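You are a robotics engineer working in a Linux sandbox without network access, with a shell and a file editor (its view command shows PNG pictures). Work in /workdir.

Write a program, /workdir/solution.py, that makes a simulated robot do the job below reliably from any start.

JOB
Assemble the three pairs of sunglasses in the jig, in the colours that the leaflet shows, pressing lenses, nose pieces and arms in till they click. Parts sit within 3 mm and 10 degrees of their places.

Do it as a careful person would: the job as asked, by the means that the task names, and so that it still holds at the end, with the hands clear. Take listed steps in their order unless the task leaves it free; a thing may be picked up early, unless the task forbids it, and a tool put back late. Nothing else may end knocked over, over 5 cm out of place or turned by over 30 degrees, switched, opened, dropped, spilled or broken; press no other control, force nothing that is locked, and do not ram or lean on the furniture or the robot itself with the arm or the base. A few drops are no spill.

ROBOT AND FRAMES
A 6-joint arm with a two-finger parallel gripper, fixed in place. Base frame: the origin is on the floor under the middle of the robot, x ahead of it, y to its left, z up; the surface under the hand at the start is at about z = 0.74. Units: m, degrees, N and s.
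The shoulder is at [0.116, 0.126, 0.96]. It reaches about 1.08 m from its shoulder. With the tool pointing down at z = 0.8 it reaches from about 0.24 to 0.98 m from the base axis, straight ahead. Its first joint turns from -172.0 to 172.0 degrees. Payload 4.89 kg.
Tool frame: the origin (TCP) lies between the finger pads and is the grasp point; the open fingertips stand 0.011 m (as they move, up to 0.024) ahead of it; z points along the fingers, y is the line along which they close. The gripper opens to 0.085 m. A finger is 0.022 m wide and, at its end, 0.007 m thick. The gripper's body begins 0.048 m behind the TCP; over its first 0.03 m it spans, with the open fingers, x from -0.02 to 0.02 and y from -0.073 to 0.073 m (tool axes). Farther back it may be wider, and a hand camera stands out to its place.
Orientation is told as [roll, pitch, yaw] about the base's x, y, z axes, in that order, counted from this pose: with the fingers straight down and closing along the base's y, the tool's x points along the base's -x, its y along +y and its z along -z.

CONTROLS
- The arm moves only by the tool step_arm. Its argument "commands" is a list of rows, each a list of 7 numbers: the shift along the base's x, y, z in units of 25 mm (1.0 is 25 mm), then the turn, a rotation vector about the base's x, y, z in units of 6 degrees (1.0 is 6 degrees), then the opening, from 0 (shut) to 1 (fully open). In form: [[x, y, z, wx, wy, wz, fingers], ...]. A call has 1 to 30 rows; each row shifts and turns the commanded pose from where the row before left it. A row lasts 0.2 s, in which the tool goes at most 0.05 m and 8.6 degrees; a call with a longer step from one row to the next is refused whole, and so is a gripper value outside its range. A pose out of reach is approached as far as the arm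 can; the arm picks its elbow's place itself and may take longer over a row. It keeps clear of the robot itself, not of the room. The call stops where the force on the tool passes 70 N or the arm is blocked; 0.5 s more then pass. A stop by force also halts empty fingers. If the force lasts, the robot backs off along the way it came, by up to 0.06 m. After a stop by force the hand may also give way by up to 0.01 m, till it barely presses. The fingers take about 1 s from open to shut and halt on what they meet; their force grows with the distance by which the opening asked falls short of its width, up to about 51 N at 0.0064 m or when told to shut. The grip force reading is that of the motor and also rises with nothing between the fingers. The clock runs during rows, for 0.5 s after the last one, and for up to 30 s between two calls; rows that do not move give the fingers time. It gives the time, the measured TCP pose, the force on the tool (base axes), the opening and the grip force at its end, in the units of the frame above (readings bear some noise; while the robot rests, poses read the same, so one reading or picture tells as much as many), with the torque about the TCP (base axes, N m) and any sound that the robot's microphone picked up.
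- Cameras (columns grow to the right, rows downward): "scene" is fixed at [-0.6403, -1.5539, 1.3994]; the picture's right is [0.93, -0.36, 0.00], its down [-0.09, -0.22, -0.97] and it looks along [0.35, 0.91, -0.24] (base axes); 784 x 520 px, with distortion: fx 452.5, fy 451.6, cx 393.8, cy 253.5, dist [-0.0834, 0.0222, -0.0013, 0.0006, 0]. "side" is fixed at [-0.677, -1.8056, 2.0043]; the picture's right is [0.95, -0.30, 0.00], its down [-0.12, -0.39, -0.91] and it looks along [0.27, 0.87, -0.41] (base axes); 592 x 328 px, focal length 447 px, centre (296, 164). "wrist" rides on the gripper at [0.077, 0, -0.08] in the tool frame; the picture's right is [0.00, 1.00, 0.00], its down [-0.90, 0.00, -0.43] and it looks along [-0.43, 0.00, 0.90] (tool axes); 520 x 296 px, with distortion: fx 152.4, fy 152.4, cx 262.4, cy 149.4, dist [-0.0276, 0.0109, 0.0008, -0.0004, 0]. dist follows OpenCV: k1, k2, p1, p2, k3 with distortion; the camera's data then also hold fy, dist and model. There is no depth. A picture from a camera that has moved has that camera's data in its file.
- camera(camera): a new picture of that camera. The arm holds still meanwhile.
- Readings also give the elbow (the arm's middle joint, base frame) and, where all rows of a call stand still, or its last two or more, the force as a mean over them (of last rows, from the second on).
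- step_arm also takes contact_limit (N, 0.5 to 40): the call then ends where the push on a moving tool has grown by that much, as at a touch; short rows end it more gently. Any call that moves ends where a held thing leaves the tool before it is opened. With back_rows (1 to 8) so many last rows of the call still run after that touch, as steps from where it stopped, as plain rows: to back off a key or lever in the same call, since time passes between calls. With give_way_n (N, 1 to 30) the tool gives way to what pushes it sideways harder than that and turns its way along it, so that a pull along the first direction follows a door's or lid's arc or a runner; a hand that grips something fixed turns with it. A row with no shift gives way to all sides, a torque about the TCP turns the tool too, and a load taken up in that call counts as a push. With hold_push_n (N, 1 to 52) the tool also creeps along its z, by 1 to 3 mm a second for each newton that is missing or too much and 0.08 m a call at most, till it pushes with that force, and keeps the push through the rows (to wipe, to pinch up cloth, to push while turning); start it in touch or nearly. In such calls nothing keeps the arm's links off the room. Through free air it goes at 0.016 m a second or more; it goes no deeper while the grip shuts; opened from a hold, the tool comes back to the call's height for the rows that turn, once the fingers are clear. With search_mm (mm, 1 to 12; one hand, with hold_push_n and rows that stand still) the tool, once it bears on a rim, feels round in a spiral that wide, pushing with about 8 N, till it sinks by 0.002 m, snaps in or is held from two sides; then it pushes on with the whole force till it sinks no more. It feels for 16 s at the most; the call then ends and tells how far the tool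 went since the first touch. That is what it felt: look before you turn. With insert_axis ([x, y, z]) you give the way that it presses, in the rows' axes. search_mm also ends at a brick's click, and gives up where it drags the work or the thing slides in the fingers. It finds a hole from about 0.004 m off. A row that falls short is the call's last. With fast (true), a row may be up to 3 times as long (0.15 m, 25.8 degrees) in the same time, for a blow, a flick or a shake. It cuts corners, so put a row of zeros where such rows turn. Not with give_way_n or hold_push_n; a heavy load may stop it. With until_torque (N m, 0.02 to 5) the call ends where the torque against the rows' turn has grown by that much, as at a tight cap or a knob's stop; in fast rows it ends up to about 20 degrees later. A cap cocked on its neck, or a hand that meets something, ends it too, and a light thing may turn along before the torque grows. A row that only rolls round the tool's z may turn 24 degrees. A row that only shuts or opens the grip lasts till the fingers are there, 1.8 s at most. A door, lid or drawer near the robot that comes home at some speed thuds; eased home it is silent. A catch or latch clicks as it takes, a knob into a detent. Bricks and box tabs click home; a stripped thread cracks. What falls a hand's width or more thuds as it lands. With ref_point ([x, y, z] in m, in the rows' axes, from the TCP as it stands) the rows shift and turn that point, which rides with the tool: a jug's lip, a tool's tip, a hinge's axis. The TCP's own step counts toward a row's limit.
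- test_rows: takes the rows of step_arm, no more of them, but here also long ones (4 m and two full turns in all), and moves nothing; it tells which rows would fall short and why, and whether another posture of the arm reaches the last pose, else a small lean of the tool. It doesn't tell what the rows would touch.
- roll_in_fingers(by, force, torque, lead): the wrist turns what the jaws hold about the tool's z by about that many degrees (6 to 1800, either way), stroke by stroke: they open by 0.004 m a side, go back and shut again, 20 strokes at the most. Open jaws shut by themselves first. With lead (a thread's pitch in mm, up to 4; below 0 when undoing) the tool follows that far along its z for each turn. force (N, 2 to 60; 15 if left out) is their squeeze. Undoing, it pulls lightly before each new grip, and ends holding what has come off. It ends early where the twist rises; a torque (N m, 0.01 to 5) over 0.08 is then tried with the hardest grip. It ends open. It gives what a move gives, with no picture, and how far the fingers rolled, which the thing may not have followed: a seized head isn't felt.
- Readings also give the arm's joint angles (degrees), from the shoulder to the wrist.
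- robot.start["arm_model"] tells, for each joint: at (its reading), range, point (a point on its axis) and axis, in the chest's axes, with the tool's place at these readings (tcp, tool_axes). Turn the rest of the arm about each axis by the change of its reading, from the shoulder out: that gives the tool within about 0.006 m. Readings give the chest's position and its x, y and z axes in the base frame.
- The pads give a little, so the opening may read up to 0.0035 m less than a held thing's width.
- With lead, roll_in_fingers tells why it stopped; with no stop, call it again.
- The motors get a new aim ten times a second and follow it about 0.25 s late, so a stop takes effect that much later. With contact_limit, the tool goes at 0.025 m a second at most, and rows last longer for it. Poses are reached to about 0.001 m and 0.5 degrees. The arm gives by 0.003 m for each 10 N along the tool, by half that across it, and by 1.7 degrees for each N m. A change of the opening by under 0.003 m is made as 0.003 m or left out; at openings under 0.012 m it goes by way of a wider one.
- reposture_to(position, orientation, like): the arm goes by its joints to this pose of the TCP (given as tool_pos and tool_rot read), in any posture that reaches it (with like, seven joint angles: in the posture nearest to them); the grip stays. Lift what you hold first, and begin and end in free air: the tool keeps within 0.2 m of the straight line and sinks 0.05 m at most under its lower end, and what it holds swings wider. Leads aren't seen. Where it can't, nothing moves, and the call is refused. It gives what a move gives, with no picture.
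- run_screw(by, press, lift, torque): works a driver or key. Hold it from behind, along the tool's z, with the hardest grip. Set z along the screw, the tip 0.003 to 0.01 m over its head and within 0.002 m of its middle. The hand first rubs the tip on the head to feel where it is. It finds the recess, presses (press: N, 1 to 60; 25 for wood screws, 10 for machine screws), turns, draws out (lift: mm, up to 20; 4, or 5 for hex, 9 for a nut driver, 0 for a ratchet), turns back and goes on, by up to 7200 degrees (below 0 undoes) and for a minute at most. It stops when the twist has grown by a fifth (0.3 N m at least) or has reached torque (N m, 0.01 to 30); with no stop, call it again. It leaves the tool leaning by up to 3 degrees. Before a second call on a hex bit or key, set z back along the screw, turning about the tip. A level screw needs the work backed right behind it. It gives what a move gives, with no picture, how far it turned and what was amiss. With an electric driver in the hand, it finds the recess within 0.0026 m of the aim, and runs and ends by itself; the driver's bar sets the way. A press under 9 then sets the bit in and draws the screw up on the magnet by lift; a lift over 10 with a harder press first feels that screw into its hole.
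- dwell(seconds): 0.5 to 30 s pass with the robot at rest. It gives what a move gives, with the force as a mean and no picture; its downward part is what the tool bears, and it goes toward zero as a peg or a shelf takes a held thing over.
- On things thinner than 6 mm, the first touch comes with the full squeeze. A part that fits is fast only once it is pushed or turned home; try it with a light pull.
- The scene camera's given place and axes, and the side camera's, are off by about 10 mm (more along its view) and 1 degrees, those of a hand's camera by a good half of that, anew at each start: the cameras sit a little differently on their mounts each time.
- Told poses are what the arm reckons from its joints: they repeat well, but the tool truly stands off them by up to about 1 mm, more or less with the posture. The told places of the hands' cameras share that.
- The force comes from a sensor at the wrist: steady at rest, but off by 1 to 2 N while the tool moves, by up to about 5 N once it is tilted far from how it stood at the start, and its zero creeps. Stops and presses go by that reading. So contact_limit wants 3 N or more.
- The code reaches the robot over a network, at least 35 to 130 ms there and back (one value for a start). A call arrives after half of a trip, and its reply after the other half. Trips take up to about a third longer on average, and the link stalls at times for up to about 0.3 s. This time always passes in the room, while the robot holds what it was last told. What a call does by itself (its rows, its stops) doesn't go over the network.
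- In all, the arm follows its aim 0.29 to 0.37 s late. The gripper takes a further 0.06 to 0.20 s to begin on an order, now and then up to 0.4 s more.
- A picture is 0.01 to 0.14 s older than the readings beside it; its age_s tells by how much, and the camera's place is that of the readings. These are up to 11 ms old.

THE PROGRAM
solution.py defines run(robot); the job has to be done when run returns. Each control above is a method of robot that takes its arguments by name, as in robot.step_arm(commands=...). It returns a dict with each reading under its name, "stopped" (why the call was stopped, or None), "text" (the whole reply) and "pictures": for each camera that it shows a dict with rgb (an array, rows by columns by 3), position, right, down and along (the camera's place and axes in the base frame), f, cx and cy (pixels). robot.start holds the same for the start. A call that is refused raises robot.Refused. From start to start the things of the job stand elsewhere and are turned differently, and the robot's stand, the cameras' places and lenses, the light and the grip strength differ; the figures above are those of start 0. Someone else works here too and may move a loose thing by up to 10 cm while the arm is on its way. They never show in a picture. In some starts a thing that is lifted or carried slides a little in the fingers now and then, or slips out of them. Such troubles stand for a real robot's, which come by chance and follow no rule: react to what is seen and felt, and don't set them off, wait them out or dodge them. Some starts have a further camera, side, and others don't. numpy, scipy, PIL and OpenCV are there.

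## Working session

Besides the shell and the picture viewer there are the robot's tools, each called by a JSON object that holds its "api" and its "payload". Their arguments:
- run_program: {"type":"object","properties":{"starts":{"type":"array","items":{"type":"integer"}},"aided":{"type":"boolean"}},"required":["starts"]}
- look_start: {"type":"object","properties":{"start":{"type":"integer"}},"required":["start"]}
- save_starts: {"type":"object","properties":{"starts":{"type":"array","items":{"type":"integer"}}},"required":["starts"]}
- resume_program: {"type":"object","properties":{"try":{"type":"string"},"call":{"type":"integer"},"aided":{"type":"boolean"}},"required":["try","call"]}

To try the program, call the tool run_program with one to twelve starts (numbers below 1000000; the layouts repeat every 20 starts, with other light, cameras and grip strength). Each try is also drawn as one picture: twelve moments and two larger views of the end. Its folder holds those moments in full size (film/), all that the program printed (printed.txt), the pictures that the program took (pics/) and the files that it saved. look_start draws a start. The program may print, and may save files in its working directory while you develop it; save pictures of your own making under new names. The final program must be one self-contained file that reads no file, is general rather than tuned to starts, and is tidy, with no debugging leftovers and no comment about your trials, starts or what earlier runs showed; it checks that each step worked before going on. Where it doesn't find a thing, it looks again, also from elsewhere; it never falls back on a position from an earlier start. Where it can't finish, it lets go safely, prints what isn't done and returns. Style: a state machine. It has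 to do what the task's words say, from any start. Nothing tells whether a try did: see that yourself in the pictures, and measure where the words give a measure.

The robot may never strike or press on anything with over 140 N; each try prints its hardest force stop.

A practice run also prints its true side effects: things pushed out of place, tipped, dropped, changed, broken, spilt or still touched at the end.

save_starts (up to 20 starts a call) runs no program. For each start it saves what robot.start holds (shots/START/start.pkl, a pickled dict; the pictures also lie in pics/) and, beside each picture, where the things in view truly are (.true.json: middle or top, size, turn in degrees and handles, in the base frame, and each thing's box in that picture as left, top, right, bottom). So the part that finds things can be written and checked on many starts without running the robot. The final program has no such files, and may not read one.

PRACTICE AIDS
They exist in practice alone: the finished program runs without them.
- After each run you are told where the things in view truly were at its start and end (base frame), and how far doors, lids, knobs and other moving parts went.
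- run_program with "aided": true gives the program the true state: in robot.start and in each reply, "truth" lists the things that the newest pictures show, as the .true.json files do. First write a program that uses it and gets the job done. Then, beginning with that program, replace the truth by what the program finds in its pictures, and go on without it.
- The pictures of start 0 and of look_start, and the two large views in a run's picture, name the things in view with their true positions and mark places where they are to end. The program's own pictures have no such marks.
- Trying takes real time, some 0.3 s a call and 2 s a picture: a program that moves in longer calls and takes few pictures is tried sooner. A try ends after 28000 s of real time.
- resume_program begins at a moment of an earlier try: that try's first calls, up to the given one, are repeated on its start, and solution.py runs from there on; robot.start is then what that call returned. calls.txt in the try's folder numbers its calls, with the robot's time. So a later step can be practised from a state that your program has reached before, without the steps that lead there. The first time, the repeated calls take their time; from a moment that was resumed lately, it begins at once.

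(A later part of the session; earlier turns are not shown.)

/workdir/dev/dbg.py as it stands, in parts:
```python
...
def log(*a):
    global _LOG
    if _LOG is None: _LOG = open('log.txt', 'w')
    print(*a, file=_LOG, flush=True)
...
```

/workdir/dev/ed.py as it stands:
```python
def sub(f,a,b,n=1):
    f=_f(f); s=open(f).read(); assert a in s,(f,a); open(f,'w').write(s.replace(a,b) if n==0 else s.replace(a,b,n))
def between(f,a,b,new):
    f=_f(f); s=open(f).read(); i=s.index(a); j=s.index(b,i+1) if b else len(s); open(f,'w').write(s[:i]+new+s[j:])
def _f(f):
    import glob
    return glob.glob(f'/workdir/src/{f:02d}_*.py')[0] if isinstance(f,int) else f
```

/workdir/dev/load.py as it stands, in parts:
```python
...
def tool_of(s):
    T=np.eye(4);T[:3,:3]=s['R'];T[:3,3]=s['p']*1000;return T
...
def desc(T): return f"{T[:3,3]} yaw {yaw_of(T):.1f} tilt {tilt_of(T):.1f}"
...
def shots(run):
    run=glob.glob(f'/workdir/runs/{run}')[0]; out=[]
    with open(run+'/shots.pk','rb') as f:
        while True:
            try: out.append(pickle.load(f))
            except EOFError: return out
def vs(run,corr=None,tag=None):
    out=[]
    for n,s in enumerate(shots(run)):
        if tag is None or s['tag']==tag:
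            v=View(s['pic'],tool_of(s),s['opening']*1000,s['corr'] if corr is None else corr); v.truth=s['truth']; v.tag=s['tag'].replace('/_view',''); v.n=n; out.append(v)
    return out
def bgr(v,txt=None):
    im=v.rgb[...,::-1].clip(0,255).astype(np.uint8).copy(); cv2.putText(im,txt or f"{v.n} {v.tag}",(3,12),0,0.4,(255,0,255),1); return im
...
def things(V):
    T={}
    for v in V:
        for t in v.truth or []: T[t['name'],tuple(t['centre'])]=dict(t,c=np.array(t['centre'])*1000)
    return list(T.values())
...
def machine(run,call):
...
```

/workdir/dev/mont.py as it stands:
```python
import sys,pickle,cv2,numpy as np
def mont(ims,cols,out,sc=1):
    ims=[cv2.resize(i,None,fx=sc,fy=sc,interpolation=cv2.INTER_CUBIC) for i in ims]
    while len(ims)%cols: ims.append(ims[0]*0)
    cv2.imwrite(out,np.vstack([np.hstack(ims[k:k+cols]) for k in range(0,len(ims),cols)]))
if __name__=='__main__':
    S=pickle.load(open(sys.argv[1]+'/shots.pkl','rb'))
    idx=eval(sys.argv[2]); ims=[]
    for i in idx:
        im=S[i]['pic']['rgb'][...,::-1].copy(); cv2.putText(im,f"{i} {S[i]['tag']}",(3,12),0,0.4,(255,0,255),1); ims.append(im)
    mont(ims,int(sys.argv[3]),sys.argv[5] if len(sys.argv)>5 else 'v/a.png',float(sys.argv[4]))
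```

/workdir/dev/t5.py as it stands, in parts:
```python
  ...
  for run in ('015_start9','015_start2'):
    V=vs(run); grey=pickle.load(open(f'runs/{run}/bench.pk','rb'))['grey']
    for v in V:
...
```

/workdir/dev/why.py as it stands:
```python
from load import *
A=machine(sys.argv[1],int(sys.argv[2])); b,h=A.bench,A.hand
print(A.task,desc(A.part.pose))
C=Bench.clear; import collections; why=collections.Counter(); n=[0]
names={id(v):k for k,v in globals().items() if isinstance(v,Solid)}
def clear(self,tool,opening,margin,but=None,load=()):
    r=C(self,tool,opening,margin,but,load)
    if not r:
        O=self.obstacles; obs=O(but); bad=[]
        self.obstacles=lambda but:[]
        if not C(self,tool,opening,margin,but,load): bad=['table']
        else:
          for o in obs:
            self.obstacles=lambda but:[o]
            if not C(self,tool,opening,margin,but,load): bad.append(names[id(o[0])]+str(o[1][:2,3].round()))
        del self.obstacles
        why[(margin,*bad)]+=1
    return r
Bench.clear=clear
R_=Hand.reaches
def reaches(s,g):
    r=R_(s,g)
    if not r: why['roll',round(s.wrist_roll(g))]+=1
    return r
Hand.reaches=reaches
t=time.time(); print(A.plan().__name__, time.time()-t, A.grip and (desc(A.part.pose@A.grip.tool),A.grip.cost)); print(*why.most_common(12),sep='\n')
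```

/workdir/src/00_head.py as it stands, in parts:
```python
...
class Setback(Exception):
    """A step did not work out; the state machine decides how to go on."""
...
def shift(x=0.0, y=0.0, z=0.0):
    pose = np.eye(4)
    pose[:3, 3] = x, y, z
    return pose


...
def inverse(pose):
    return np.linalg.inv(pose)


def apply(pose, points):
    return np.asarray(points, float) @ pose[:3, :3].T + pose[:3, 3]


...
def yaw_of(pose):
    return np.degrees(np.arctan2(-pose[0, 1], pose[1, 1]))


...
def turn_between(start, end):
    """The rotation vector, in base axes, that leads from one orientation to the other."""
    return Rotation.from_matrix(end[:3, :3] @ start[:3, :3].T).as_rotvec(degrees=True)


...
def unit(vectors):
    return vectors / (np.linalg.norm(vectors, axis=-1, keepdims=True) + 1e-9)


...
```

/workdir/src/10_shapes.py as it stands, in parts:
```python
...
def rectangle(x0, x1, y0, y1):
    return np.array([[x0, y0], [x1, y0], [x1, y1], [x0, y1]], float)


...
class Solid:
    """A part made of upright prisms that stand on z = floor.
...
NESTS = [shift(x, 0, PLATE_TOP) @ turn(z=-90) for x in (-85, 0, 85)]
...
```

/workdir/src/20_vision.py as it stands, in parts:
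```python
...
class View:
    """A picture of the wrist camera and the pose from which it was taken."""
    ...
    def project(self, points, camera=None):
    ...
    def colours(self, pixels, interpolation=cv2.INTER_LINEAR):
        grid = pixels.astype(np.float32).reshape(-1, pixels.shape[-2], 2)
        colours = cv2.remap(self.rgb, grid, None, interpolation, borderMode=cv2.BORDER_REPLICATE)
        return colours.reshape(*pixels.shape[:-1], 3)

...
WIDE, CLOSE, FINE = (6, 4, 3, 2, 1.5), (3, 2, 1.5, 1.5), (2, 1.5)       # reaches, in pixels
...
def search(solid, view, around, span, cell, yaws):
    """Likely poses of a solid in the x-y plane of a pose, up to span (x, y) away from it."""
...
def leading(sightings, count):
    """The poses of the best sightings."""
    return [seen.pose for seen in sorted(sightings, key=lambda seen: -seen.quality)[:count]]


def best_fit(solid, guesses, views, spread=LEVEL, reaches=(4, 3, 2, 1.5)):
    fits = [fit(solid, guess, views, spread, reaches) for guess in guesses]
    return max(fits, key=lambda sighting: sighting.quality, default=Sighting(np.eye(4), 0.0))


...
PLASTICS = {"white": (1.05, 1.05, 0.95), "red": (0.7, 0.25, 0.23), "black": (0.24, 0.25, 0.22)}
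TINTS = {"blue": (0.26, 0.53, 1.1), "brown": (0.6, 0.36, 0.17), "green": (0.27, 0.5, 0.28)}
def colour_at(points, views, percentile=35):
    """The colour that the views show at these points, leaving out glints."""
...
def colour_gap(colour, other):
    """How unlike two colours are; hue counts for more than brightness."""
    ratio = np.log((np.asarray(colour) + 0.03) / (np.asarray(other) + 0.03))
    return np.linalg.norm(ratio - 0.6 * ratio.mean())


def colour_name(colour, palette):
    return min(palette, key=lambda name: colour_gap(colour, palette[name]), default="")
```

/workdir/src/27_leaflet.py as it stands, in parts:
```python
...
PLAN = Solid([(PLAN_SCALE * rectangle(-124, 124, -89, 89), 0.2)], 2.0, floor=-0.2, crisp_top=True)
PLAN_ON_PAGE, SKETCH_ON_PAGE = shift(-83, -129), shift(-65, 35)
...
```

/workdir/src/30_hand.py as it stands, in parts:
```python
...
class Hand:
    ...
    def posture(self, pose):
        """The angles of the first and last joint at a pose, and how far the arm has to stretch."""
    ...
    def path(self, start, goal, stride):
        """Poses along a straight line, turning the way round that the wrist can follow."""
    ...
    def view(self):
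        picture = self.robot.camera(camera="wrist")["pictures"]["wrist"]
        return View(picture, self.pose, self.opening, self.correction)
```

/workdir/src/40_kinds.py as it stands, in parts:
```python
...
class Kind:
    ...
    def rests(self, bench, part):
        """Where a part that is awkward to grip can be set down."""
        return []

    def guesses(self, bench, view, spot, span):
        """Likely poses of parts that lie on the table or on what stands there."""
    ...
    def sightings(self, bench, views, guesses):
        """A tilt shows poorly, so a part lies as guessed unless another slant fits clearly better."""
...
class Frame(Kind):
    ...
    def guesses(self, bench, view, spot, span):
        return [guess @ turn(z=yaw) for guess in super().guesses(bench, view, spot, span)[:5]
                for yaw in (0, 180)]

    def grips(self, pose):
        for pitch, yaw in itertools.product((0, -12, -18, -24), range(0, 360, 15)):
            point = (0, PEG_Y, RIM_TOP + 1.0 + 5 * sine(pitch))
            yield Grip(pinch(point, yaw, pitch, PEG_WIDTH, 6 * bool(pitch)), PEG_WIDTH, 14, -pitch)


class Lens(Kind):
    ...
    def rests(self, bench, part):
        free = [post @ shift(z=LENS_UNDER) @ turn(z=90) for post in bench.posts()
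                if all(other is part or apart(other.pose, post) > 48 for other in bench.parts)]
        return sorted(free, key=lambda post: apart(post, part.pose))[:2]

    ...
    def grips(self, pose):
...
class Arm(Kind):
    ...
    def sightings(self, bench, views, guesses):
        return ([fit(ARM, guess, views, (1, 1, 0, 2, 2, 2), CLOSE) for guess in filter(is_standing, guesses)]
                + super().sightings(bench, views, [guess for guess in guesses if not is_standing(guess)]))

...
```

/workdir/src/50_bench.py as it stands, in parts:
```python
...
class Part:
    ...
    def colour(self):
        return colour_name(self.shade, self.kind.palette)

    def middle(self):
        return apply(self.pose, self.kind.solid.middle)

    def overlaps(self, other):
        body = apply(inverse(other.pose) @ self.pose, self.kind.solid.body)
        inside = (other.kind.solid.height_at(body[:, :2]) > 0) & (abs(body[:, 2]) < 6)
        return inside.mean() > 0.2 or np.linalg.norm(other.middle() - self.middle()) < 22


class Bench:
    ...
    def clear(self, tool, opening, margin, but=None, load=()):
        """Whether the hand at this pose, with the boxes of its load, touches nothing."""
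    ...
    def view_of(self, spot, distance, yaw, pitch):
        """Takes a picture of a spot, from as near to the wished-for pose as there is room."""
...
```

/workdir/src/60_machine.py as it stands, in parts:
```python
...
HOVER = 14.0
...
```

View /workdir/start0/pics/000_wrist.png

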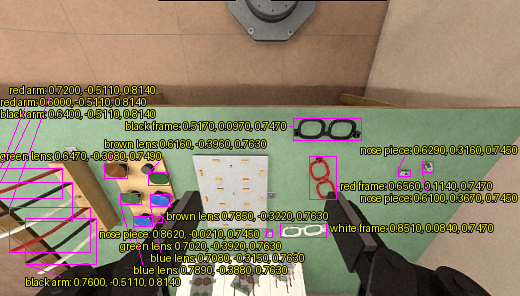

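```bash
cd /workdir && cat > dev/t6.py <<'E'
from load import *
ims=[]
for run in ('021_start0','021_start1','021_start2','021_start9'):
    for v in vs(run):
        if 'read_leaflet' in v.tag: ims.append(bgr(v))
mont(ims,2,'v/a.png',1.6)
E
python dev/t6.py
```

```text
(no output)
```

View /workdir/v/a.png

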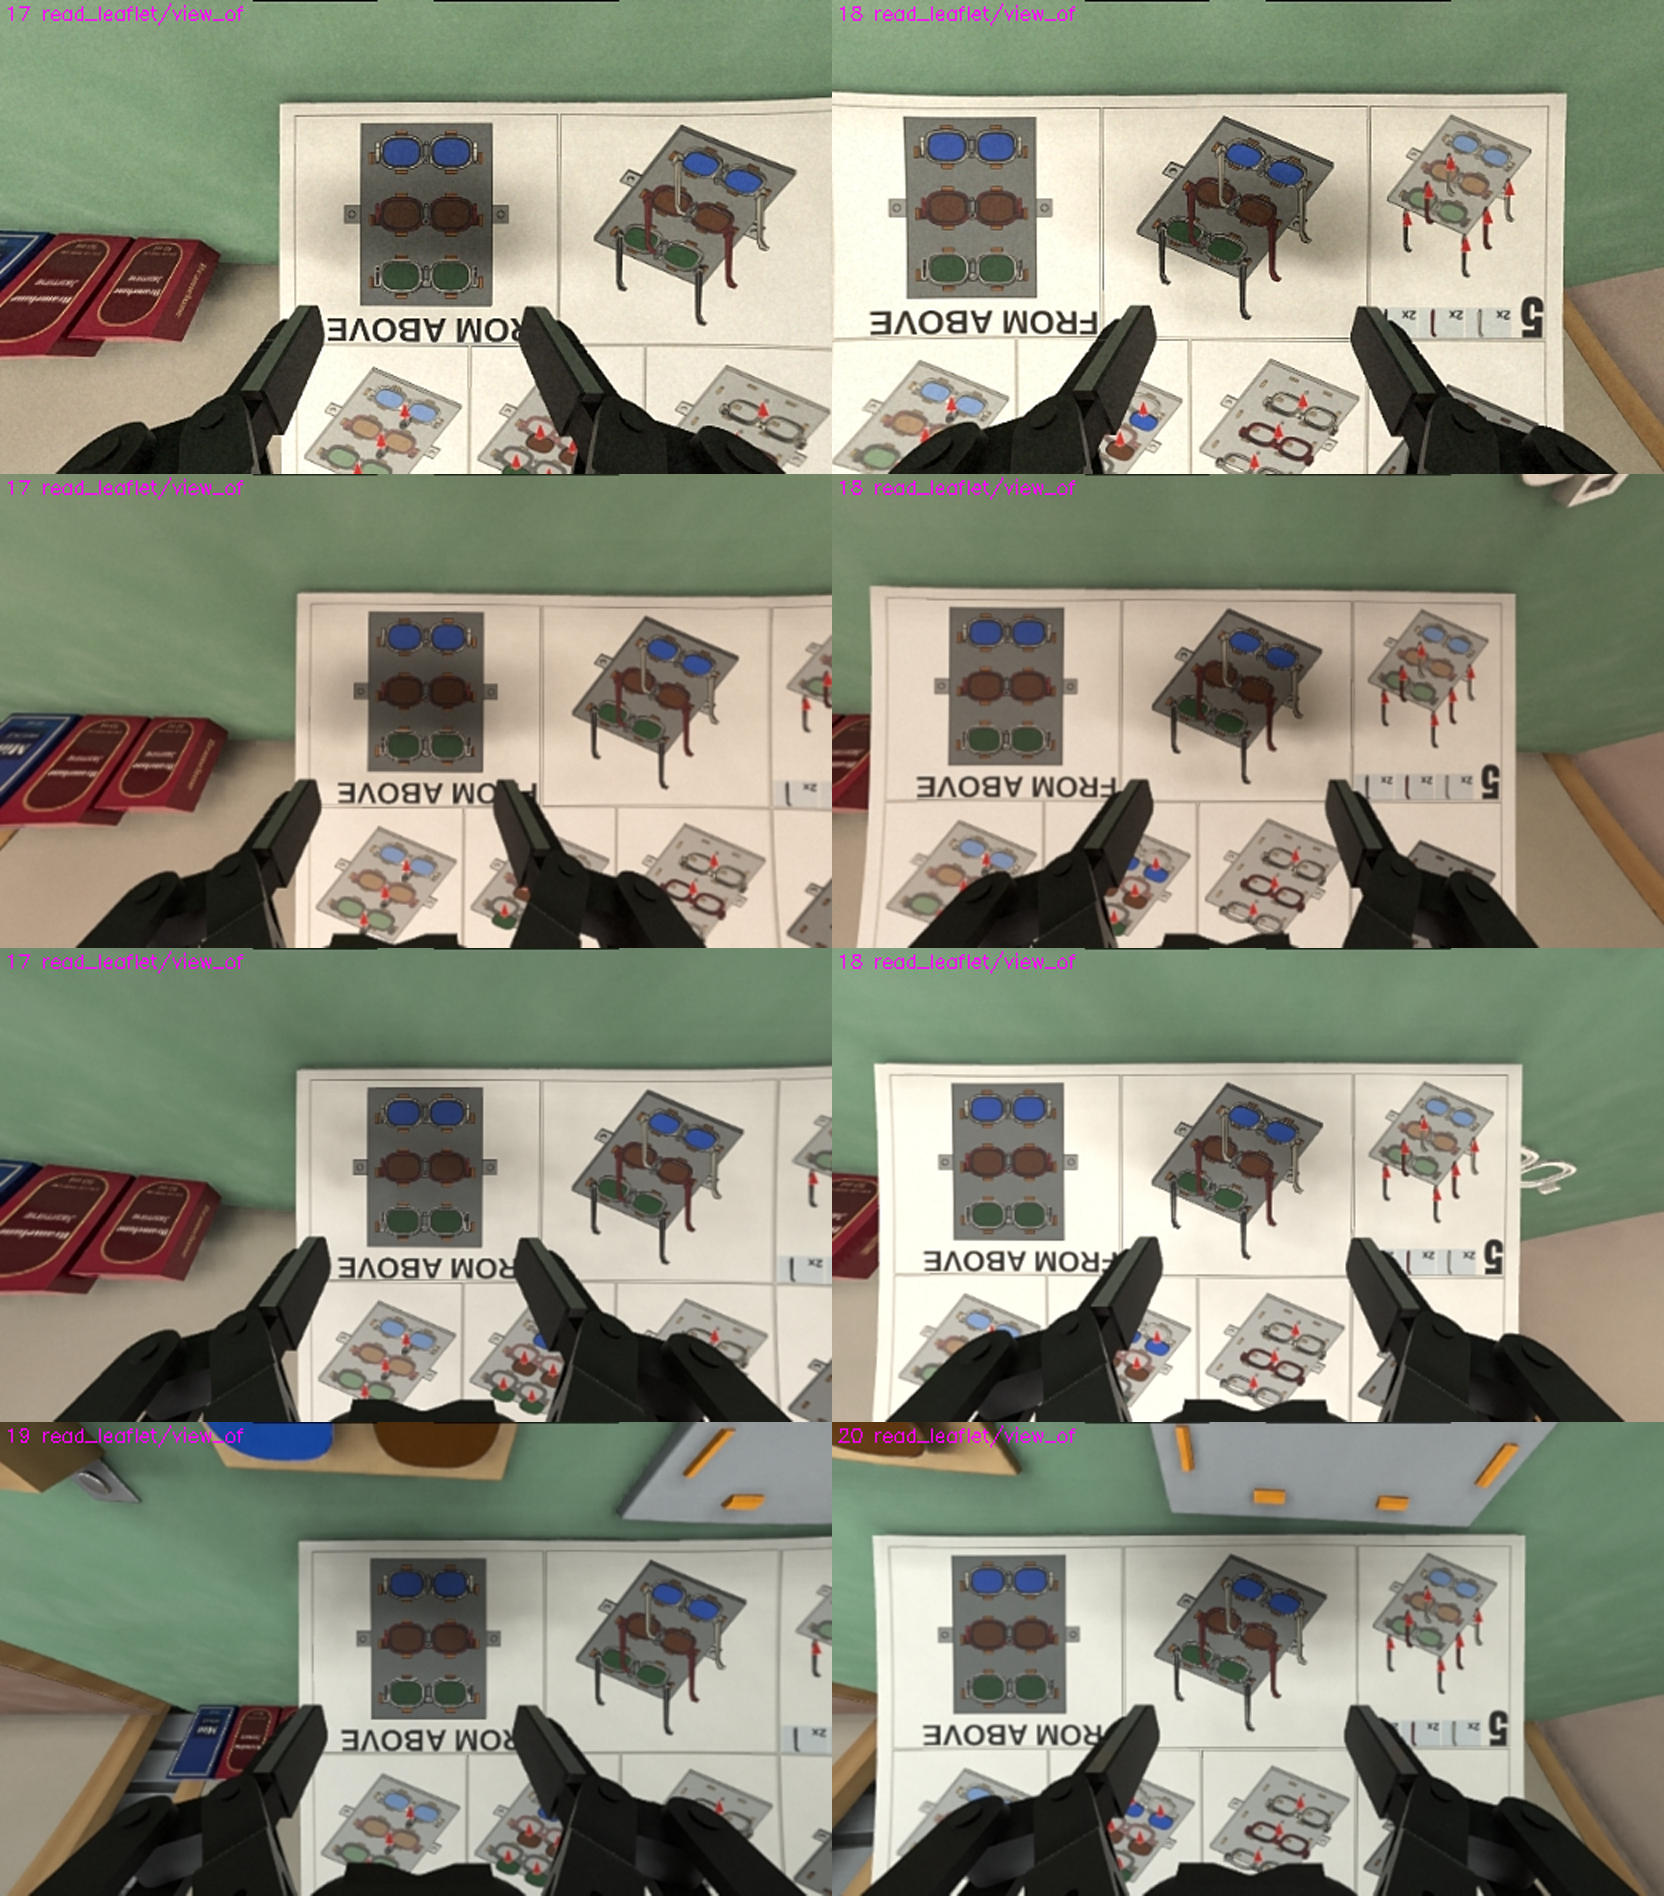

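```bash
cd /workdir && cat > dev/t6.py <<'E'
from load import *
ims=[]
for run in ('021_start0','021_start1','021_start2','021_start9'):
    b=pickle.load(open(f'runs/{run}/bench.pk','rb')); V=[v for v in vs(run) if 'read_leaflet' in v.tag]
    L=b['leaflet']
    g=leading(search(PLAN,V[0],L@PLAN_ON_PAGE,(40,40),1.0,[0]),3)
    s=best_fit(PLAN,g,V,(10,10,10,2,2,2)); print(s.quality,(inverse(L)@s.pose)[:3,3],turn_between(L,s.pose))
    xs=np.arange(85,-60,-.25); ys=np.arange(250,-55,-.25)
    grid=np.stack(np.broadcast_arrays(xs[:,None],ys,0.),-1)
    im=V[1].colours(V[1].project(apply(s.pose,grid)),cv2.INTER_CUBIC)[...,::-1].clip(0,255).astype(np.uint8).copy()
    if run=='021_start0':
      for x in range(-40,81,20): cv2.putText(im,str(x),(0,int((85-x)*4)),0,.4,(255,0,0)); im[int((85-x)*4),::4]=255,0,0
      for y in range(-40,241,20): cv2.putText(im,str(y),(int((250-y)*4),10),0,.4,(255,0,0)); im[::4,int((250-y)*4)]=255,0,0
    ims.append(im[:,:700])
mont(ims,2,'v/a.png',1)
E
python dev/t6.py
```

```text
0.7651753458977809 [ -82.44 -125.45   -2.25] [ 0.02 -0.22  0.19]
0.9473273714196059 [ -82.28 -124.92   -1.17] [-0.2   0.07 -0.53]
0.8738568303252047 [ -81.78 -125.25   -1.99] [ 0.03  0.08 -0.05]
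0.9544126397186087 [ -82.32 -124.85   -1.5 ] [-0.36  0.18 -0.3 ]
```

View /workdir/v/a.png

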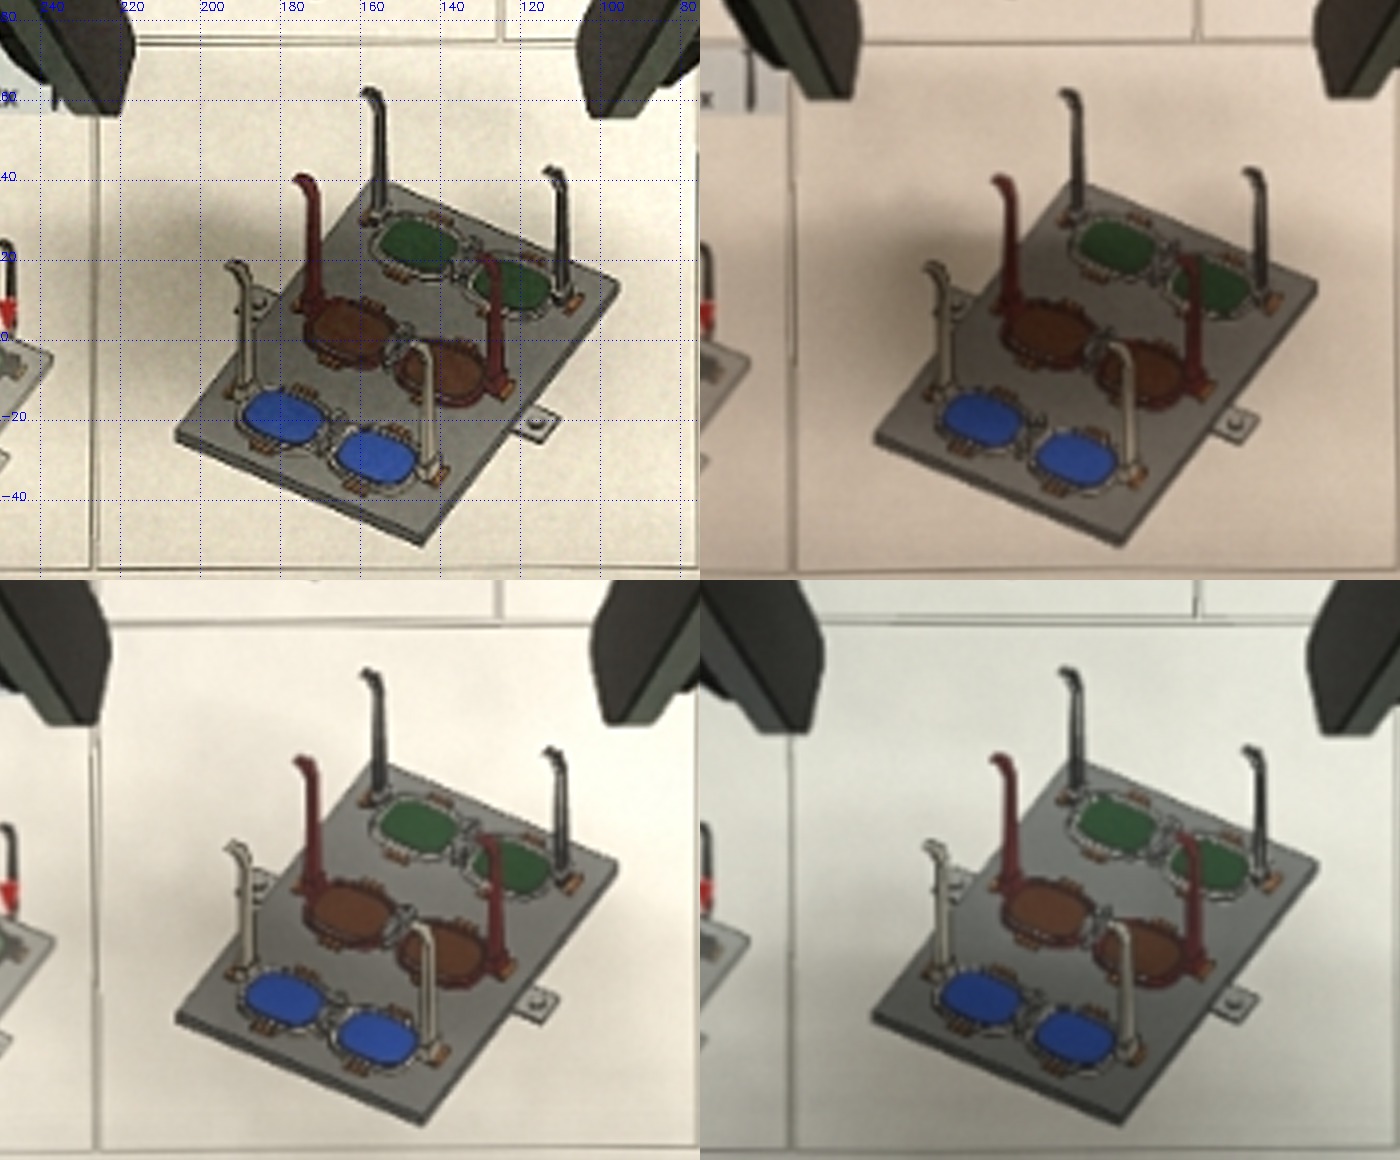

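```bash
cd /workdir && cat > src/27_leaflet.py <<'E'
# ---------------------------------------------------------------- reading the leaflet

# The drawing of the finished job: the jig's outline, and the step from one pair to the next.
DRAWN_JIG = Solid([(np.array([[40.5, 5.5], [14.5, -54.8], [11.5, -54.5], [-51.5, -5.5],
                              [-25.5, 56.0], [-22.5, 56.3]]), 0.2)], 2.0, floor=-0.2, crisp_top=True)
DRAWING_ON_PAGE, DRAWN_STEP = shift(-82, 25), np.array([21.2, -16.6, 0])
DRAWN_LENS = np.linspace([-17.5, 33.0, 0], [-21.0, 25.5, 0], 12)
DRAWN_ARM = np.linspace([2.0, 38.7, 0], [14.0, 38.7, 0], 12)
BLANK_PAPER = DRAWN_ARM + [4, 9, 0]


def named_once_each(colours, palette):
    """Shares out a palette's names among as many colours, which must each come nearest their own."""
    colours = np.array(colours)
    colours *= np.exp(np.log(list(palette.values())).mean() - np.log(colours + 1e-3).mean())
    names = [colour_name(colour, palette) for colour in colours]
    if len(set(names)) < len(names):
        raise Setback("the leaflet's colours can't be told apart")
    return names


def read_colours(leaflet, view):
    """The colours of plastic and lenses for each pair, from the near nest to the far one."""
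    found = search(DRAWN_JIG, view, leaflet @ DRAWING_ON_PAGE, (50, 50), 1.5, range(-6, 7, 3))
    seen = best_fit(DRAWN_JIG, leading(found, 3), [view], (10, 10, 10, 2, 2, 2), WIDE)
    if seen.quality < 0.5:
        raise Setback("the leaflet's drawing is not to be seen")
    plastics, tints = [], []
    for nest in range(len(NESTS)):
        paper, arm, lens = (colour_at(apply(seen.pose, points + nest * DRAWN_STEP), [view], 50)
                            for points in (BLANK_PAPER, DRAWN_ARM, DRAWN_LENS))
        plastics.append(arm / paper)
        tints.append(lens / paper)
    return list(zip(named_once_each(plastics, PLASTICS), named_once_each(tints, TINTS)))
E
cat > dev/t6.py <<'E'
from load import *
import load
N=named_once_each
def spy(c,p):
    c=np.array(c); c=c*np.exp(np.log(list(p.values())).mean() - np.log(c + 1e-3).mean())
    print(c.ravel(), np.array([[colour_gap(a,b) for b in p.values()] for a in c]).ravel()); return N(c,p)
load.named_once_each=spy
for run in ('021_start0','021_start1','021_start2','021_start9'):
    b=pickle.load(open(f'runs/{run}/bench.pk','rb')); V=[v for v in vs(run) if 'read_leaflet' in v.tag]
    try: print(read_colours(b['leaflet'],V[1]))
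    except Setback as e: print(e)
E
python dev/t6.py
```

```text
[0.4  0.39 0.38 0.43 0.36 0.35 0.56 0.55 0.56] [0.64 0.78 0.32 0.66 0.68 0.32 0.41 0.87 0.56]
the leaflet's colours can't be told apart
[0.46 0.44 0.41 0.43 0.37 0.35 0.5  0.49 0.48] [0.56 0.77 0.39 0.65 0.68 0.33 0.48 0.82 0.47]
the leaflet's colours can't be told apart
[0.48 0.47 0.44 0.4  0.33 0.32 0.51 0.51 0.51] [0.52 0.79 0.43 0.72 0.65 0.29 0.47 0.85 0.49]
the leaflet's colours can't be told apart
[0.43 0.43 0.41 0.48 0.42 0.42 0.44 0.45 0.44] [0.59 0.81 0.37 0.56 0.73 0.41 0.55 0.83 0.4 ]
the leaflet's colours can't be told apart
```

```bash
cd /workdir && cat > dev/t7.py <<'E'
from load import *
ims=[]
for run in ('021_start0','021_start1'):
    b=pickle.load(open(f'runs/{run}/bench.pk','rb')); V=[v for v in vs(run) if 'read_leaflet' in v.tag]; view=V[1]; leaflet=b['leaflet']
    found = search(DRAWN_JIG, view, leaflet @ DRAWING_ON_PAGE, (50, 50), 1.5, range(-6, 7, 3))
    seen = best_fit(DRAWN_JIG, leading(found, 3), [view], (10, 10, 10, 2, 2, 2), WIDE)
    print(seen.quality,(inverse(leaflet)@seen.pose)[:3,3],turn_between(leaflet,seen.pose))
    im=cv2.resize(bgr(view),None,fx=4,fy=4,interpolation=cv2.INTER_CUBIC)
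    for P in [DRAWN_JIG.points]+[p+k*DRAWN_STEP for k in range(3) for p in (BLANK_PAPER,DRAWN_ARM,DRAWN_LENS)]:
        for q in view.project(apply(seen.pose,P))*4+1.5: cv2.circle(im,tuple(q.round().astype(int)),1,(255,0,255),-1)
    ims.append(im[250:850,620:1320])
mont(ims,2,'v/a.png',1)
E
python dev/t7.py
```

```text
0.9294899870642409 [-82.31  25.42  -0.15] [-1.24 -0.56 -1.21]
0.932817720550255 [-81.95  26.17  -0.55] [-1.48 -0.56 -1.64]
```

View /workdir/v/a.png

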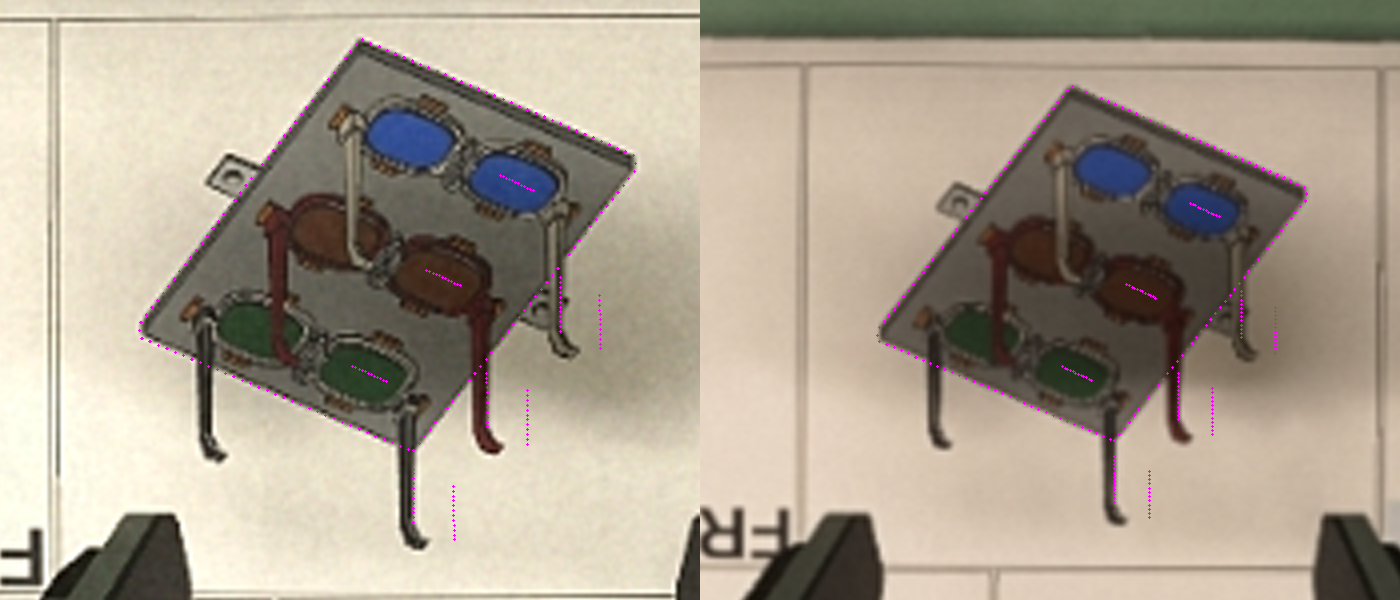

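```bash
cd /workdir && cat > dev/t7.py <<'E'
from load import *
acc=0
xs=np.arange(70,-60,-.125); ys=np.arange(65,-65,-.125)
for run in ('021_start0','021_start1','021_start2','021_start9'):
    b=pickle.load(open(f'runs/{run}/bench.pk','rb')); V=[v for v in vs(run) if 'read_leaflet' in v.tag]; L=b['leaflet']
    PLAN = Solid([(.417 * rectangle(-124, 124, -89, 89), 0.2)], 2.0, floor=-0.2, crisp_top=True)
    s=best_fit(PLAN,leading(search(PLAN,V[0],L@shift(-83,-129),(40,40),1.0,[0]),3),V,(10,10,10,2,2,2))
    P=s.pose@shift(0,150); C=np.array([[40.5, 5.5], [14.5, -54.8], [11.5, -54.5], [-51.5, -5.5],[-25.5, 56.0], [-22.5, 56.3]])
    out=[]
    for i in (0,2,3,5):
        a,c=np.r_[C[i],0],np.r_[C[(i+1)%6],0]; pts=np.linspace(a,c,40); d=unit(c-a); n=np.array([-d[1],d[0],0])
        off=np.arange(-3,3,.05); prof=V[1].colours(V[1].project(apply(P,pts[:,None]+off[:,None]*n)),cv2.INTER_CUBIC).sum(2)
        e=off[abs(ndimage.gaussian_filter1d(prof,6,order=1)).argmax(1)]; t=np.linspace(0,1,40)
        from scipy.stats import theilslopes
        m,k=theilslopes(e,t)[:2]; out+=[(a+n*k)[:2],(c+n*(k+m))[:2]]
    print(np.array(out).round(1).ravel())
    for k in range(3):
        off=np.arange(-4,4.1,.5); prof=V[1].colours(V[1].project(apply(P,(DRAWN_ARM+k*DRAWN_STEP)[:,None]+off[:,None]*[0,1,0]))).mean((0,2)); print('  ',prof.round().astype(int))
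E
python dev/t7.py
```

```text
[ 41.    5.3  14.8 -54.9  11.4 -54.6 -51.6  -5.6 -51.9  -5.3 -25.6  56.  -22.3  56.6  41.6   6.9]
   [ 88  87  85  78  75  80  87  96  76  47  67  86 108 127 142 147 147]
   [152 158 166 151  89  58  52  45  36  44  61 115 156 176 183 179 179]
   [220 225 222 208 145  54  50  68  52  51 114 171 214 229 224 222 221]
[ 40.6   5.5  14.7 -54.9  11.6 -54.4 -51.6  -5.6 -52.1  -5.2 -26.1  56.3 -22.4  56.5  41.7   6.9]
   [ 67  66  65  64  63  63  67  69  64  59  55  52  64  76  90 104 108]
   [138 142 145 138 122 101  73  50  39  34  48  65 104 141 151 160 159]
   [191 192 193 186 170 145 102  70  64  63  77  96 140 184 189 194 193]
[ 40.6   5.5  14.7 -54.9  11.5 -54.5 -51.7  -5.7 -51.8  -5.4 -25.8  56.1 -22.6  56.1  41.4   6.7]
   [120 120 118 113 114 128 133 118 105 100  99 120 141 166 191 193 194]
   [195 200 203 178 153 116  78  63  52  65  83 137 202 222 223 222 220]
   [243 245 246 222 193 148  98  83  85  99 120 158 209 239 242 243 242]
[ 40.8   5.4  14.9 -55.   11.7 -54.2 -51.4  -5.3 -52.1  -5.2 -26.   56.2 -22.1  56.8  41.8   7.1]
   [120 120 120 118 115 115 115 116 119 115 108 101  95 116 158 183 191]
   [180 186 192 194 196 155 104  79  59  59  68  97 135 171 201 218 219]
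   [220 221 222 211 201 161 118 110 110  98  80  98 135 170 203 221 221]
```

```bash
cd /workdir && python - <<'E'
import sys; sys.path.insert(0,'dev')
from ed import *
between(27,"DRAWN_JIG = ","BLANK_PAPER",'''DRAWN_JIG = Solid([(np.array([[41.1, 6.4], [14.8, -54.9], [11.6, -54.5], [-51.9, -5.4],
                              [-25.9, 56.2], [-22.3, 56.5]]), 0.2)], 2.0, floor=-0.2, crisp_top=True)
DRAWING_ON_PAGE, DRAWN_STEP = shift(-82, 25), np.array([21.2, -16.4, 0])
DRAWN_LENS = np.linspace([-17.5, 33.0, 0], [-21.0, 25.5, 0], 12)
DRAWN_ARM = np.linspace([-7.0, 38.1, 0], [12.0, 38.1, 0], 20)
''')
sub(27,"DRAWN_ARM + [4, 9, 0]","DRAWN_ARM + [6, 10, 0]")
E
python dev/t6.py
```

```text
[1.   1.01 1.02 0.4  0.21 0.2  0.33 0.32 0.3 ] [0.1  1.09 0.95 1.01 0.37 0.49 0.77 0.76 0.19]
[0.36 0.6  1.31 0.46 0.32 0.25 0.24 0.35 0.24] [0.19 1.75 1.11 1.41 0.42 0.66 1.11 0.84 0.21]
[('white', 'blue'), ('red', 'brown'), ('black', 'green')]
[0.93 0.93 0.9  0.38 0.19 0.16 0.41 0.39 0.36] [0.09 1.02 0.88 1.09 0.37 0.53 0.64 0.75 0.31]
[0.38 0.64 1.45 0.44 0.29 0.2  0.24 0.36 0.25] [0.22 1.8  1.16 1.52 0.33 0.72 1.08 0.86 0.2 ]
[('white', 'blue'), ('red', 'brown'), ('black', 'green')]
[0.75 0.74 0.71 0.41 0.24 0.24 0.39 0.39 0.38] [0.22 0.93 0.73 0.9  0.44 0.41 0.64 0.81 0.32]
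the leaflet's colours can't be told apart
[0.72 0.71 0.68 0.4  0.24 0.25 0.4  0.4  0.4 ] [0.25 0.92 0.7  0.88 0.47 0.38 0.62 0.82 0.34]
the leaflet's colours can't be told apart
```

```bash
cd /workdir && python - <<'E'
import sys; sys.path.insert(0,'dev')
from ed import *
between(27,"def named_once_each","def read_colours",'''def named_once_each(colours, palette):
    """Shares out a palette's names among as many colours, whatever the light they are seen in."""
    brightness = np.exp(np.log(np.add(colours, 1e-3)).mean() - np.log(list(palette.values())).mean())
    (gap, names), (next_gap, _), *_ = sorted(
        (sum(colour_gap(colour / brightness, palette[name]) for colour, name in zip(colours, order)), order)
        for order in itertools.permutations(palette))
    if next_gap < gap + 0.1:
        raise Setback("the leaflet's colours can't be told apart")
    return names


''')
between(60,"        yaw, further = yaw_of","        self.tasks = [",'''        view = bench.view_of(apply(bench.leaflet @ DRAWING_ON_PAGE, [15, 0, 0]),
                             125 + 8 * self.false_starts, yaw_of(bench.leaflet), -35)
        colours = read_colours(bench.leaflet, view)
''')
E
python dev/t6.py | grep -v '^\[[0-9]'; python dev/why.py 027_start0 1898
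```

```text
[('white', 'blue'), ('red', 'brown'), ('black', 'green')]
[('white', 'blue'), ('red', 'brown'), ('black', 'green')]
[('white', 'blue'), ('red', 'brown'), ('black', 'green')]
[('white', 'blue'), ('red', 'brown'), ('black', 'green')]
black arm of pair 3 [ 725.02 -323.95  763.8 ] yaw 89.2 tilt 0.0
put_off 5.165967702865601 ('[ 663.03 -323.09  786.93] yaw -0.8 tilt 0.0', 0.0)
((6.0, 'table'), 112)
(('roll', 0), 20)
((6.0, 'ARM[ 680. -500.]', 'ARM[ 600. -499.]'), 18)
((6.0, 'RACK[ 700. -500.]', 'ARM[ 680. -500.]', 'ARM[ 664. -618.]', 'ARM[ 600. -499.]', 'ARM[ 719. -473.]'), 16)
((6.0, 'ARM[ 600. -499.]'), 14)
((6.0, 'ARM[ 680. -500.]'), 11)
((6.0, 'RACK[ 700. -500.]'), 10)
((6.0, 'RACK[ 700. -500.]', 'ARM[ 680. -500.]', 'ARM[ 664. -618.]'), 7)
((6.0, 'ARM[ 680. -500.]', 'ARM[ 664. -618.]', 'ARM[ 600. -499.]'), 4)
((6.0, 'ARM[ 680. -500.]', 'ARM[ 664. -618.]'), 3)
(('roll', 151), 2)
(('roll', 152), 2)
```

```bash
cd /workdir && cat > dev/t7.py <<'E'
from load import *
A=machine('027_start0',1898); b,h,part=A.bench,A.hand,A.part
for p in b.parts:
    if not p.fitted: print(p.kind.name,p.colour(),desc(p.pose),round(p.quality,2),p.sure)
print(h.span, desc(b.rack))
for grip in list(part.kind.grips(part.pose))[:3]:
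    for goal in part.kind.rests(b,part)[:4]:
        take,leave=part.pose@grip.tool,goal@grip.tool
        print(desc(take),np.array(h.posture(take)),'|',desc(leave),np.array(h.posture(leave)),b.clear(shift(z=HOVER) @ leave, grip.opening, 6.0, part))
E
python dev/t7.py; grep -n "c1898" runs/027_start0/log.txt; grep -c . runs/027_start0/log.txt
```

```text
arm red [ 680.02 -499.96  744.8 ] yaw 12.0 tilt 89.2 0.5 True
arm white [ 664.06 -618.08  751.97] yaw -11.1 tilt 41.5 0.54 True
arm white [ 702.62 -512.65  741.8 ] yaw 162.7 tilt 0.0 0.57 True
arm red [ 600.02 -498.99  744.8 ] yaw -3.0 tilt 89.7 0.52 True
arm white [ 816.52 -199.88  757.28] yaw -2.6 tilt 13.9 0.63 False
arm white [ 784.36 -213.04  742.66] yaw 90.9 tilt 19.2 0.59 False
arm white [ 718.71 -473.42  743.83] yaw 84.7 tilt 32.9 0.52 False
arm red [643.67 -62.75 757.29] yaw -36.2 tilt 9.0 0.65 True
arm black [ 725.02 -323.95  763.8 ] yaw 89.2 tilt 0.0 0.9 True
arm white [ 591.29 -278.32  743.76] yaw -92.2 tilt 25.2 0.5 True
816.8894165924248 [ 699.64 -499.59  739.8 ] yaw -0.2 tilt 0.0
[ 641.97 -322.79  775.86] yaw 179.2 tilt 45.0 [-52.85 137.8  423.39] | [ 627.58 -499.28  827.86] yaw -0.2 tilt 45.0 [-63.65 -54.7  531.44] False
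[ 641.97 -322.79  775.86] yaw 179.2 tilt 45.0 [-52.85 137.8  423.39] | [ 651.7  -499.39  827.86] yaw 179.8 tilt 45.0 [-41.69 148.02 828.32] False
[ 641.97 -322.79  775.86] yaw 179.2 tilt 45.0 [-52.85 137.8  423.39] | [ 707.58 -499.63  827.86] yaw -0.2 tilt 45.0 [-57.52 -47.73 588.82] False
[ 641.97 -322.79  775.86] yaw 179.2 tilt 45.0 [-52.85 137.8  423.39] | [ 731.7  -499.73  827.86] yaw 179.8 tilt 45.0 [-38.55 150.81 898.15] True
[ 644.18 -322.82  777.81] yaw 179.2 tilt 38.0 [-50.74 136.86 435.94] | [ 625.63 -499.27  825.65] yaw -0.2 tilt 52.0 [-65.46 -53.12 522.05] False
[ 644.18 -322.82  777.81] yaw 179.2 tilt 38.0 [-50.74 136.86 435.94] | [ 653.65 -499.4   825.65] yaw 179.8 tilt 52.0 [-40.8  152.22 853.22] False
[ 644.18 -322.82  777.81] yaw 179.2 tilt 38.0 [-50.74 136.86 435.94] | [ 705.63 -499.62  825.65] yaw -0.2 tilt 52.0 [-59.08 -45.51 579.71] False
[ 644.18 -322.82  777.81] yaw 179.2 tilt 38.0 [-50.74 136.86 435.94] | [ 733.65 -499.74  825.65] yaw 179.8 tilt 52.0 [-37.78 154.69 923.77] True
[ 640.02 -322.77  773.65] yaw 179.2 tilt 52.0 [-54.84 139.67 417.45] | [ 629.79 -499.29  829.81] yaw -0.2 tilt 38.0 [-61.69 -55.37 545.5 ] False
[ 640.02 -322.77  773.65] yaw 179.2 tilt 52.0 [-54.84 139.67 417.45] | [ 649.49 -499.38  829.81] yaw 179.8 tilt 38.0 [-42.74 144.18 802.84] False
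[ 640.02 -322.77  773.65] yaw 179.2 tilt 52.0 [-54.84 139.67 417.45] | [ 709.78 -499.64  829.81] yaw -0.2 tilt 38.0 [-55.82 -48.99 603.02] False
[ 640.02 -322.77  773.65] yaw 179.2 tilt 52.0 [-54.84 139.67 417.45] | [ 729.49 -499.72  829.81] yaw 179.8 tilt 38.0 [-39.46 147.26 871.76] True
337:[2326s c1898] plan black arm of pair 3
338:[2326s c1898] put_off black arm of pair 3
704
```

```bash
cd /workdir && cat > dev/looks.py <<'E'
# replays the looks of a run: yields (bench, kind, spot, span, views)
from load import *
import re
def looks(run):
    run=glob.glob(f'/workdir/runs/{run}')[0].split('/')[-1]
    S=shots(run); call=0; last=-1; A=None; Ac=None
    for l in open(f'/workdir/runs/{run}/log.txt'):
        m=re.match(r'\[\d+s c(\d+)\]',l)
        if m: call=int(m[1])
        m=re.match(r'   look #(\d+) ([a-z ]+) \[(.*?)\] (\d+)',l)
        if m:
            n=int(m[1]); kind=[k for k in KINDS if k.name==m[2]][0]; i=n
            while i-1>last and S[i-1]['tag']==S[n]['tag']: i-=1
            last=n
            if Ac!=call: A=machine(run,call); Ac=call
            V=[]
            for k in range(i,n+1):
                s=S[k]; v=View(s['pic'],tool_of(s),s['opening']*1000,s['corr']); v.truth=s['truth']; v.n=k; V.append(v)
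            if A.bench.board is None: vars(A.bench).update({k:v for k,v in pickle.load(open(f'/workdir/runs/{run}/bench.pk','rb')).items() if k in('board','rack','leaflet')})
            yield A.bench,kind,np.array(m[3].split(),float),int(m[4]),V
CEN={'nose piece':[0,-7,4.5],'frame':[0,0,6.5],'arm':[8.4,68.3,0],'lens':[0,0,0]}
def truth_of(kind,pose,V):
    T=[t for t in things(V) if kind.name in t['name']]; c=apply(pose,CEN[kind.name])
    return min([(np.linalg.norm(t['c']-c),t['name'],t['tilt']) for t in T],default=(999,'',0))
E
cat > dev/t8.py <<'E'
from looks import *
out=[]
for run in sys.argv[2:]:
  for b,kind,spot,span,V in looks(run):
    t=time.time()
    g=kind.guesses(b,V[-1],spot,span); t1=time.time()
    g+=[p.pose for p in b.parts if p.kind is kind and not p.fitted and np.linalg.norm(p.middle()-spot)<2]
    S=sorted(kind.sightings(b,V,g),key=lambda s:-s.quality); kept=[p for p in b.parts if p.fitted and p.kind is kind]
    for s in S:
        if s.quality<.45: break
        p=Part(kind,np.ones(3),s.pose,s.quality,True)
        if any(p.overlaps(o) for o in kept): continue
        kept.append(p); out.append(dict(run=run,n=[v.n for v in V],kind=KINDS.index(kind),pose=s.pose,q=s.quality,truth=truth_of(kind,s.pose,V),grey=b.grey))
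    print(run,V[-1].n,kind.name,span,len(V),round(t1-t,1),round(time.time()-t1,1),flush=True)
pickle.dump(out,open(sys.argv[1],'wb'))
E
(timeout 560 python dev/t8.py dev/ph1.pkl 027_start0 > /tmp/a.log 2>&1 &) ; timeout 560 python dev/t8.py dev/ph2.pkl 021_start1 021_start9 > /tmp/b.log 2>&1; wc -l /tmp/a.log /tmp/b.log; tail -5 /tmp/a.log; head -12 /tmp/b.log; grep -c "look #" runs/027_start0/log.txt
```

```text
  103 /tmp/a.log
  297 /tmp/b.log
  400 total
027_start0 259 arm 130 2 0.0 0.2
027_start0 260 arm 130 1 4.2 0.2
027_start0 261 arm 130 1 4.1 0.2
027_start0 262 arm 130 1 4.2 0.1
027_start0 263 arm 130 1 4.2 0.1
021_start1 14 arm 130 2 0.0 0.2
021_start1 16 lens 130 2 1.8 1.7
021_start1 19 frame 130 1 0.6 0.2
021_start1 20 frame 130 1 0.6 0.2
021_start1 21 frame 130 1 0.6 0.2
021_start1 22 frame 130 1 0.6 0.2
021_start1 23 frame 130 1 0.6 0.2
021_start1 24 frame 130 1 0.6 0.2
021_start1 25 frame 130 1 0.6 0.1
021_start1 26 frame 130 1 0.6 0.2
021_start1 27 frame 130 1 0.6 0.2
021_start1 28 frame 130 1 0.6 0.2
186
```

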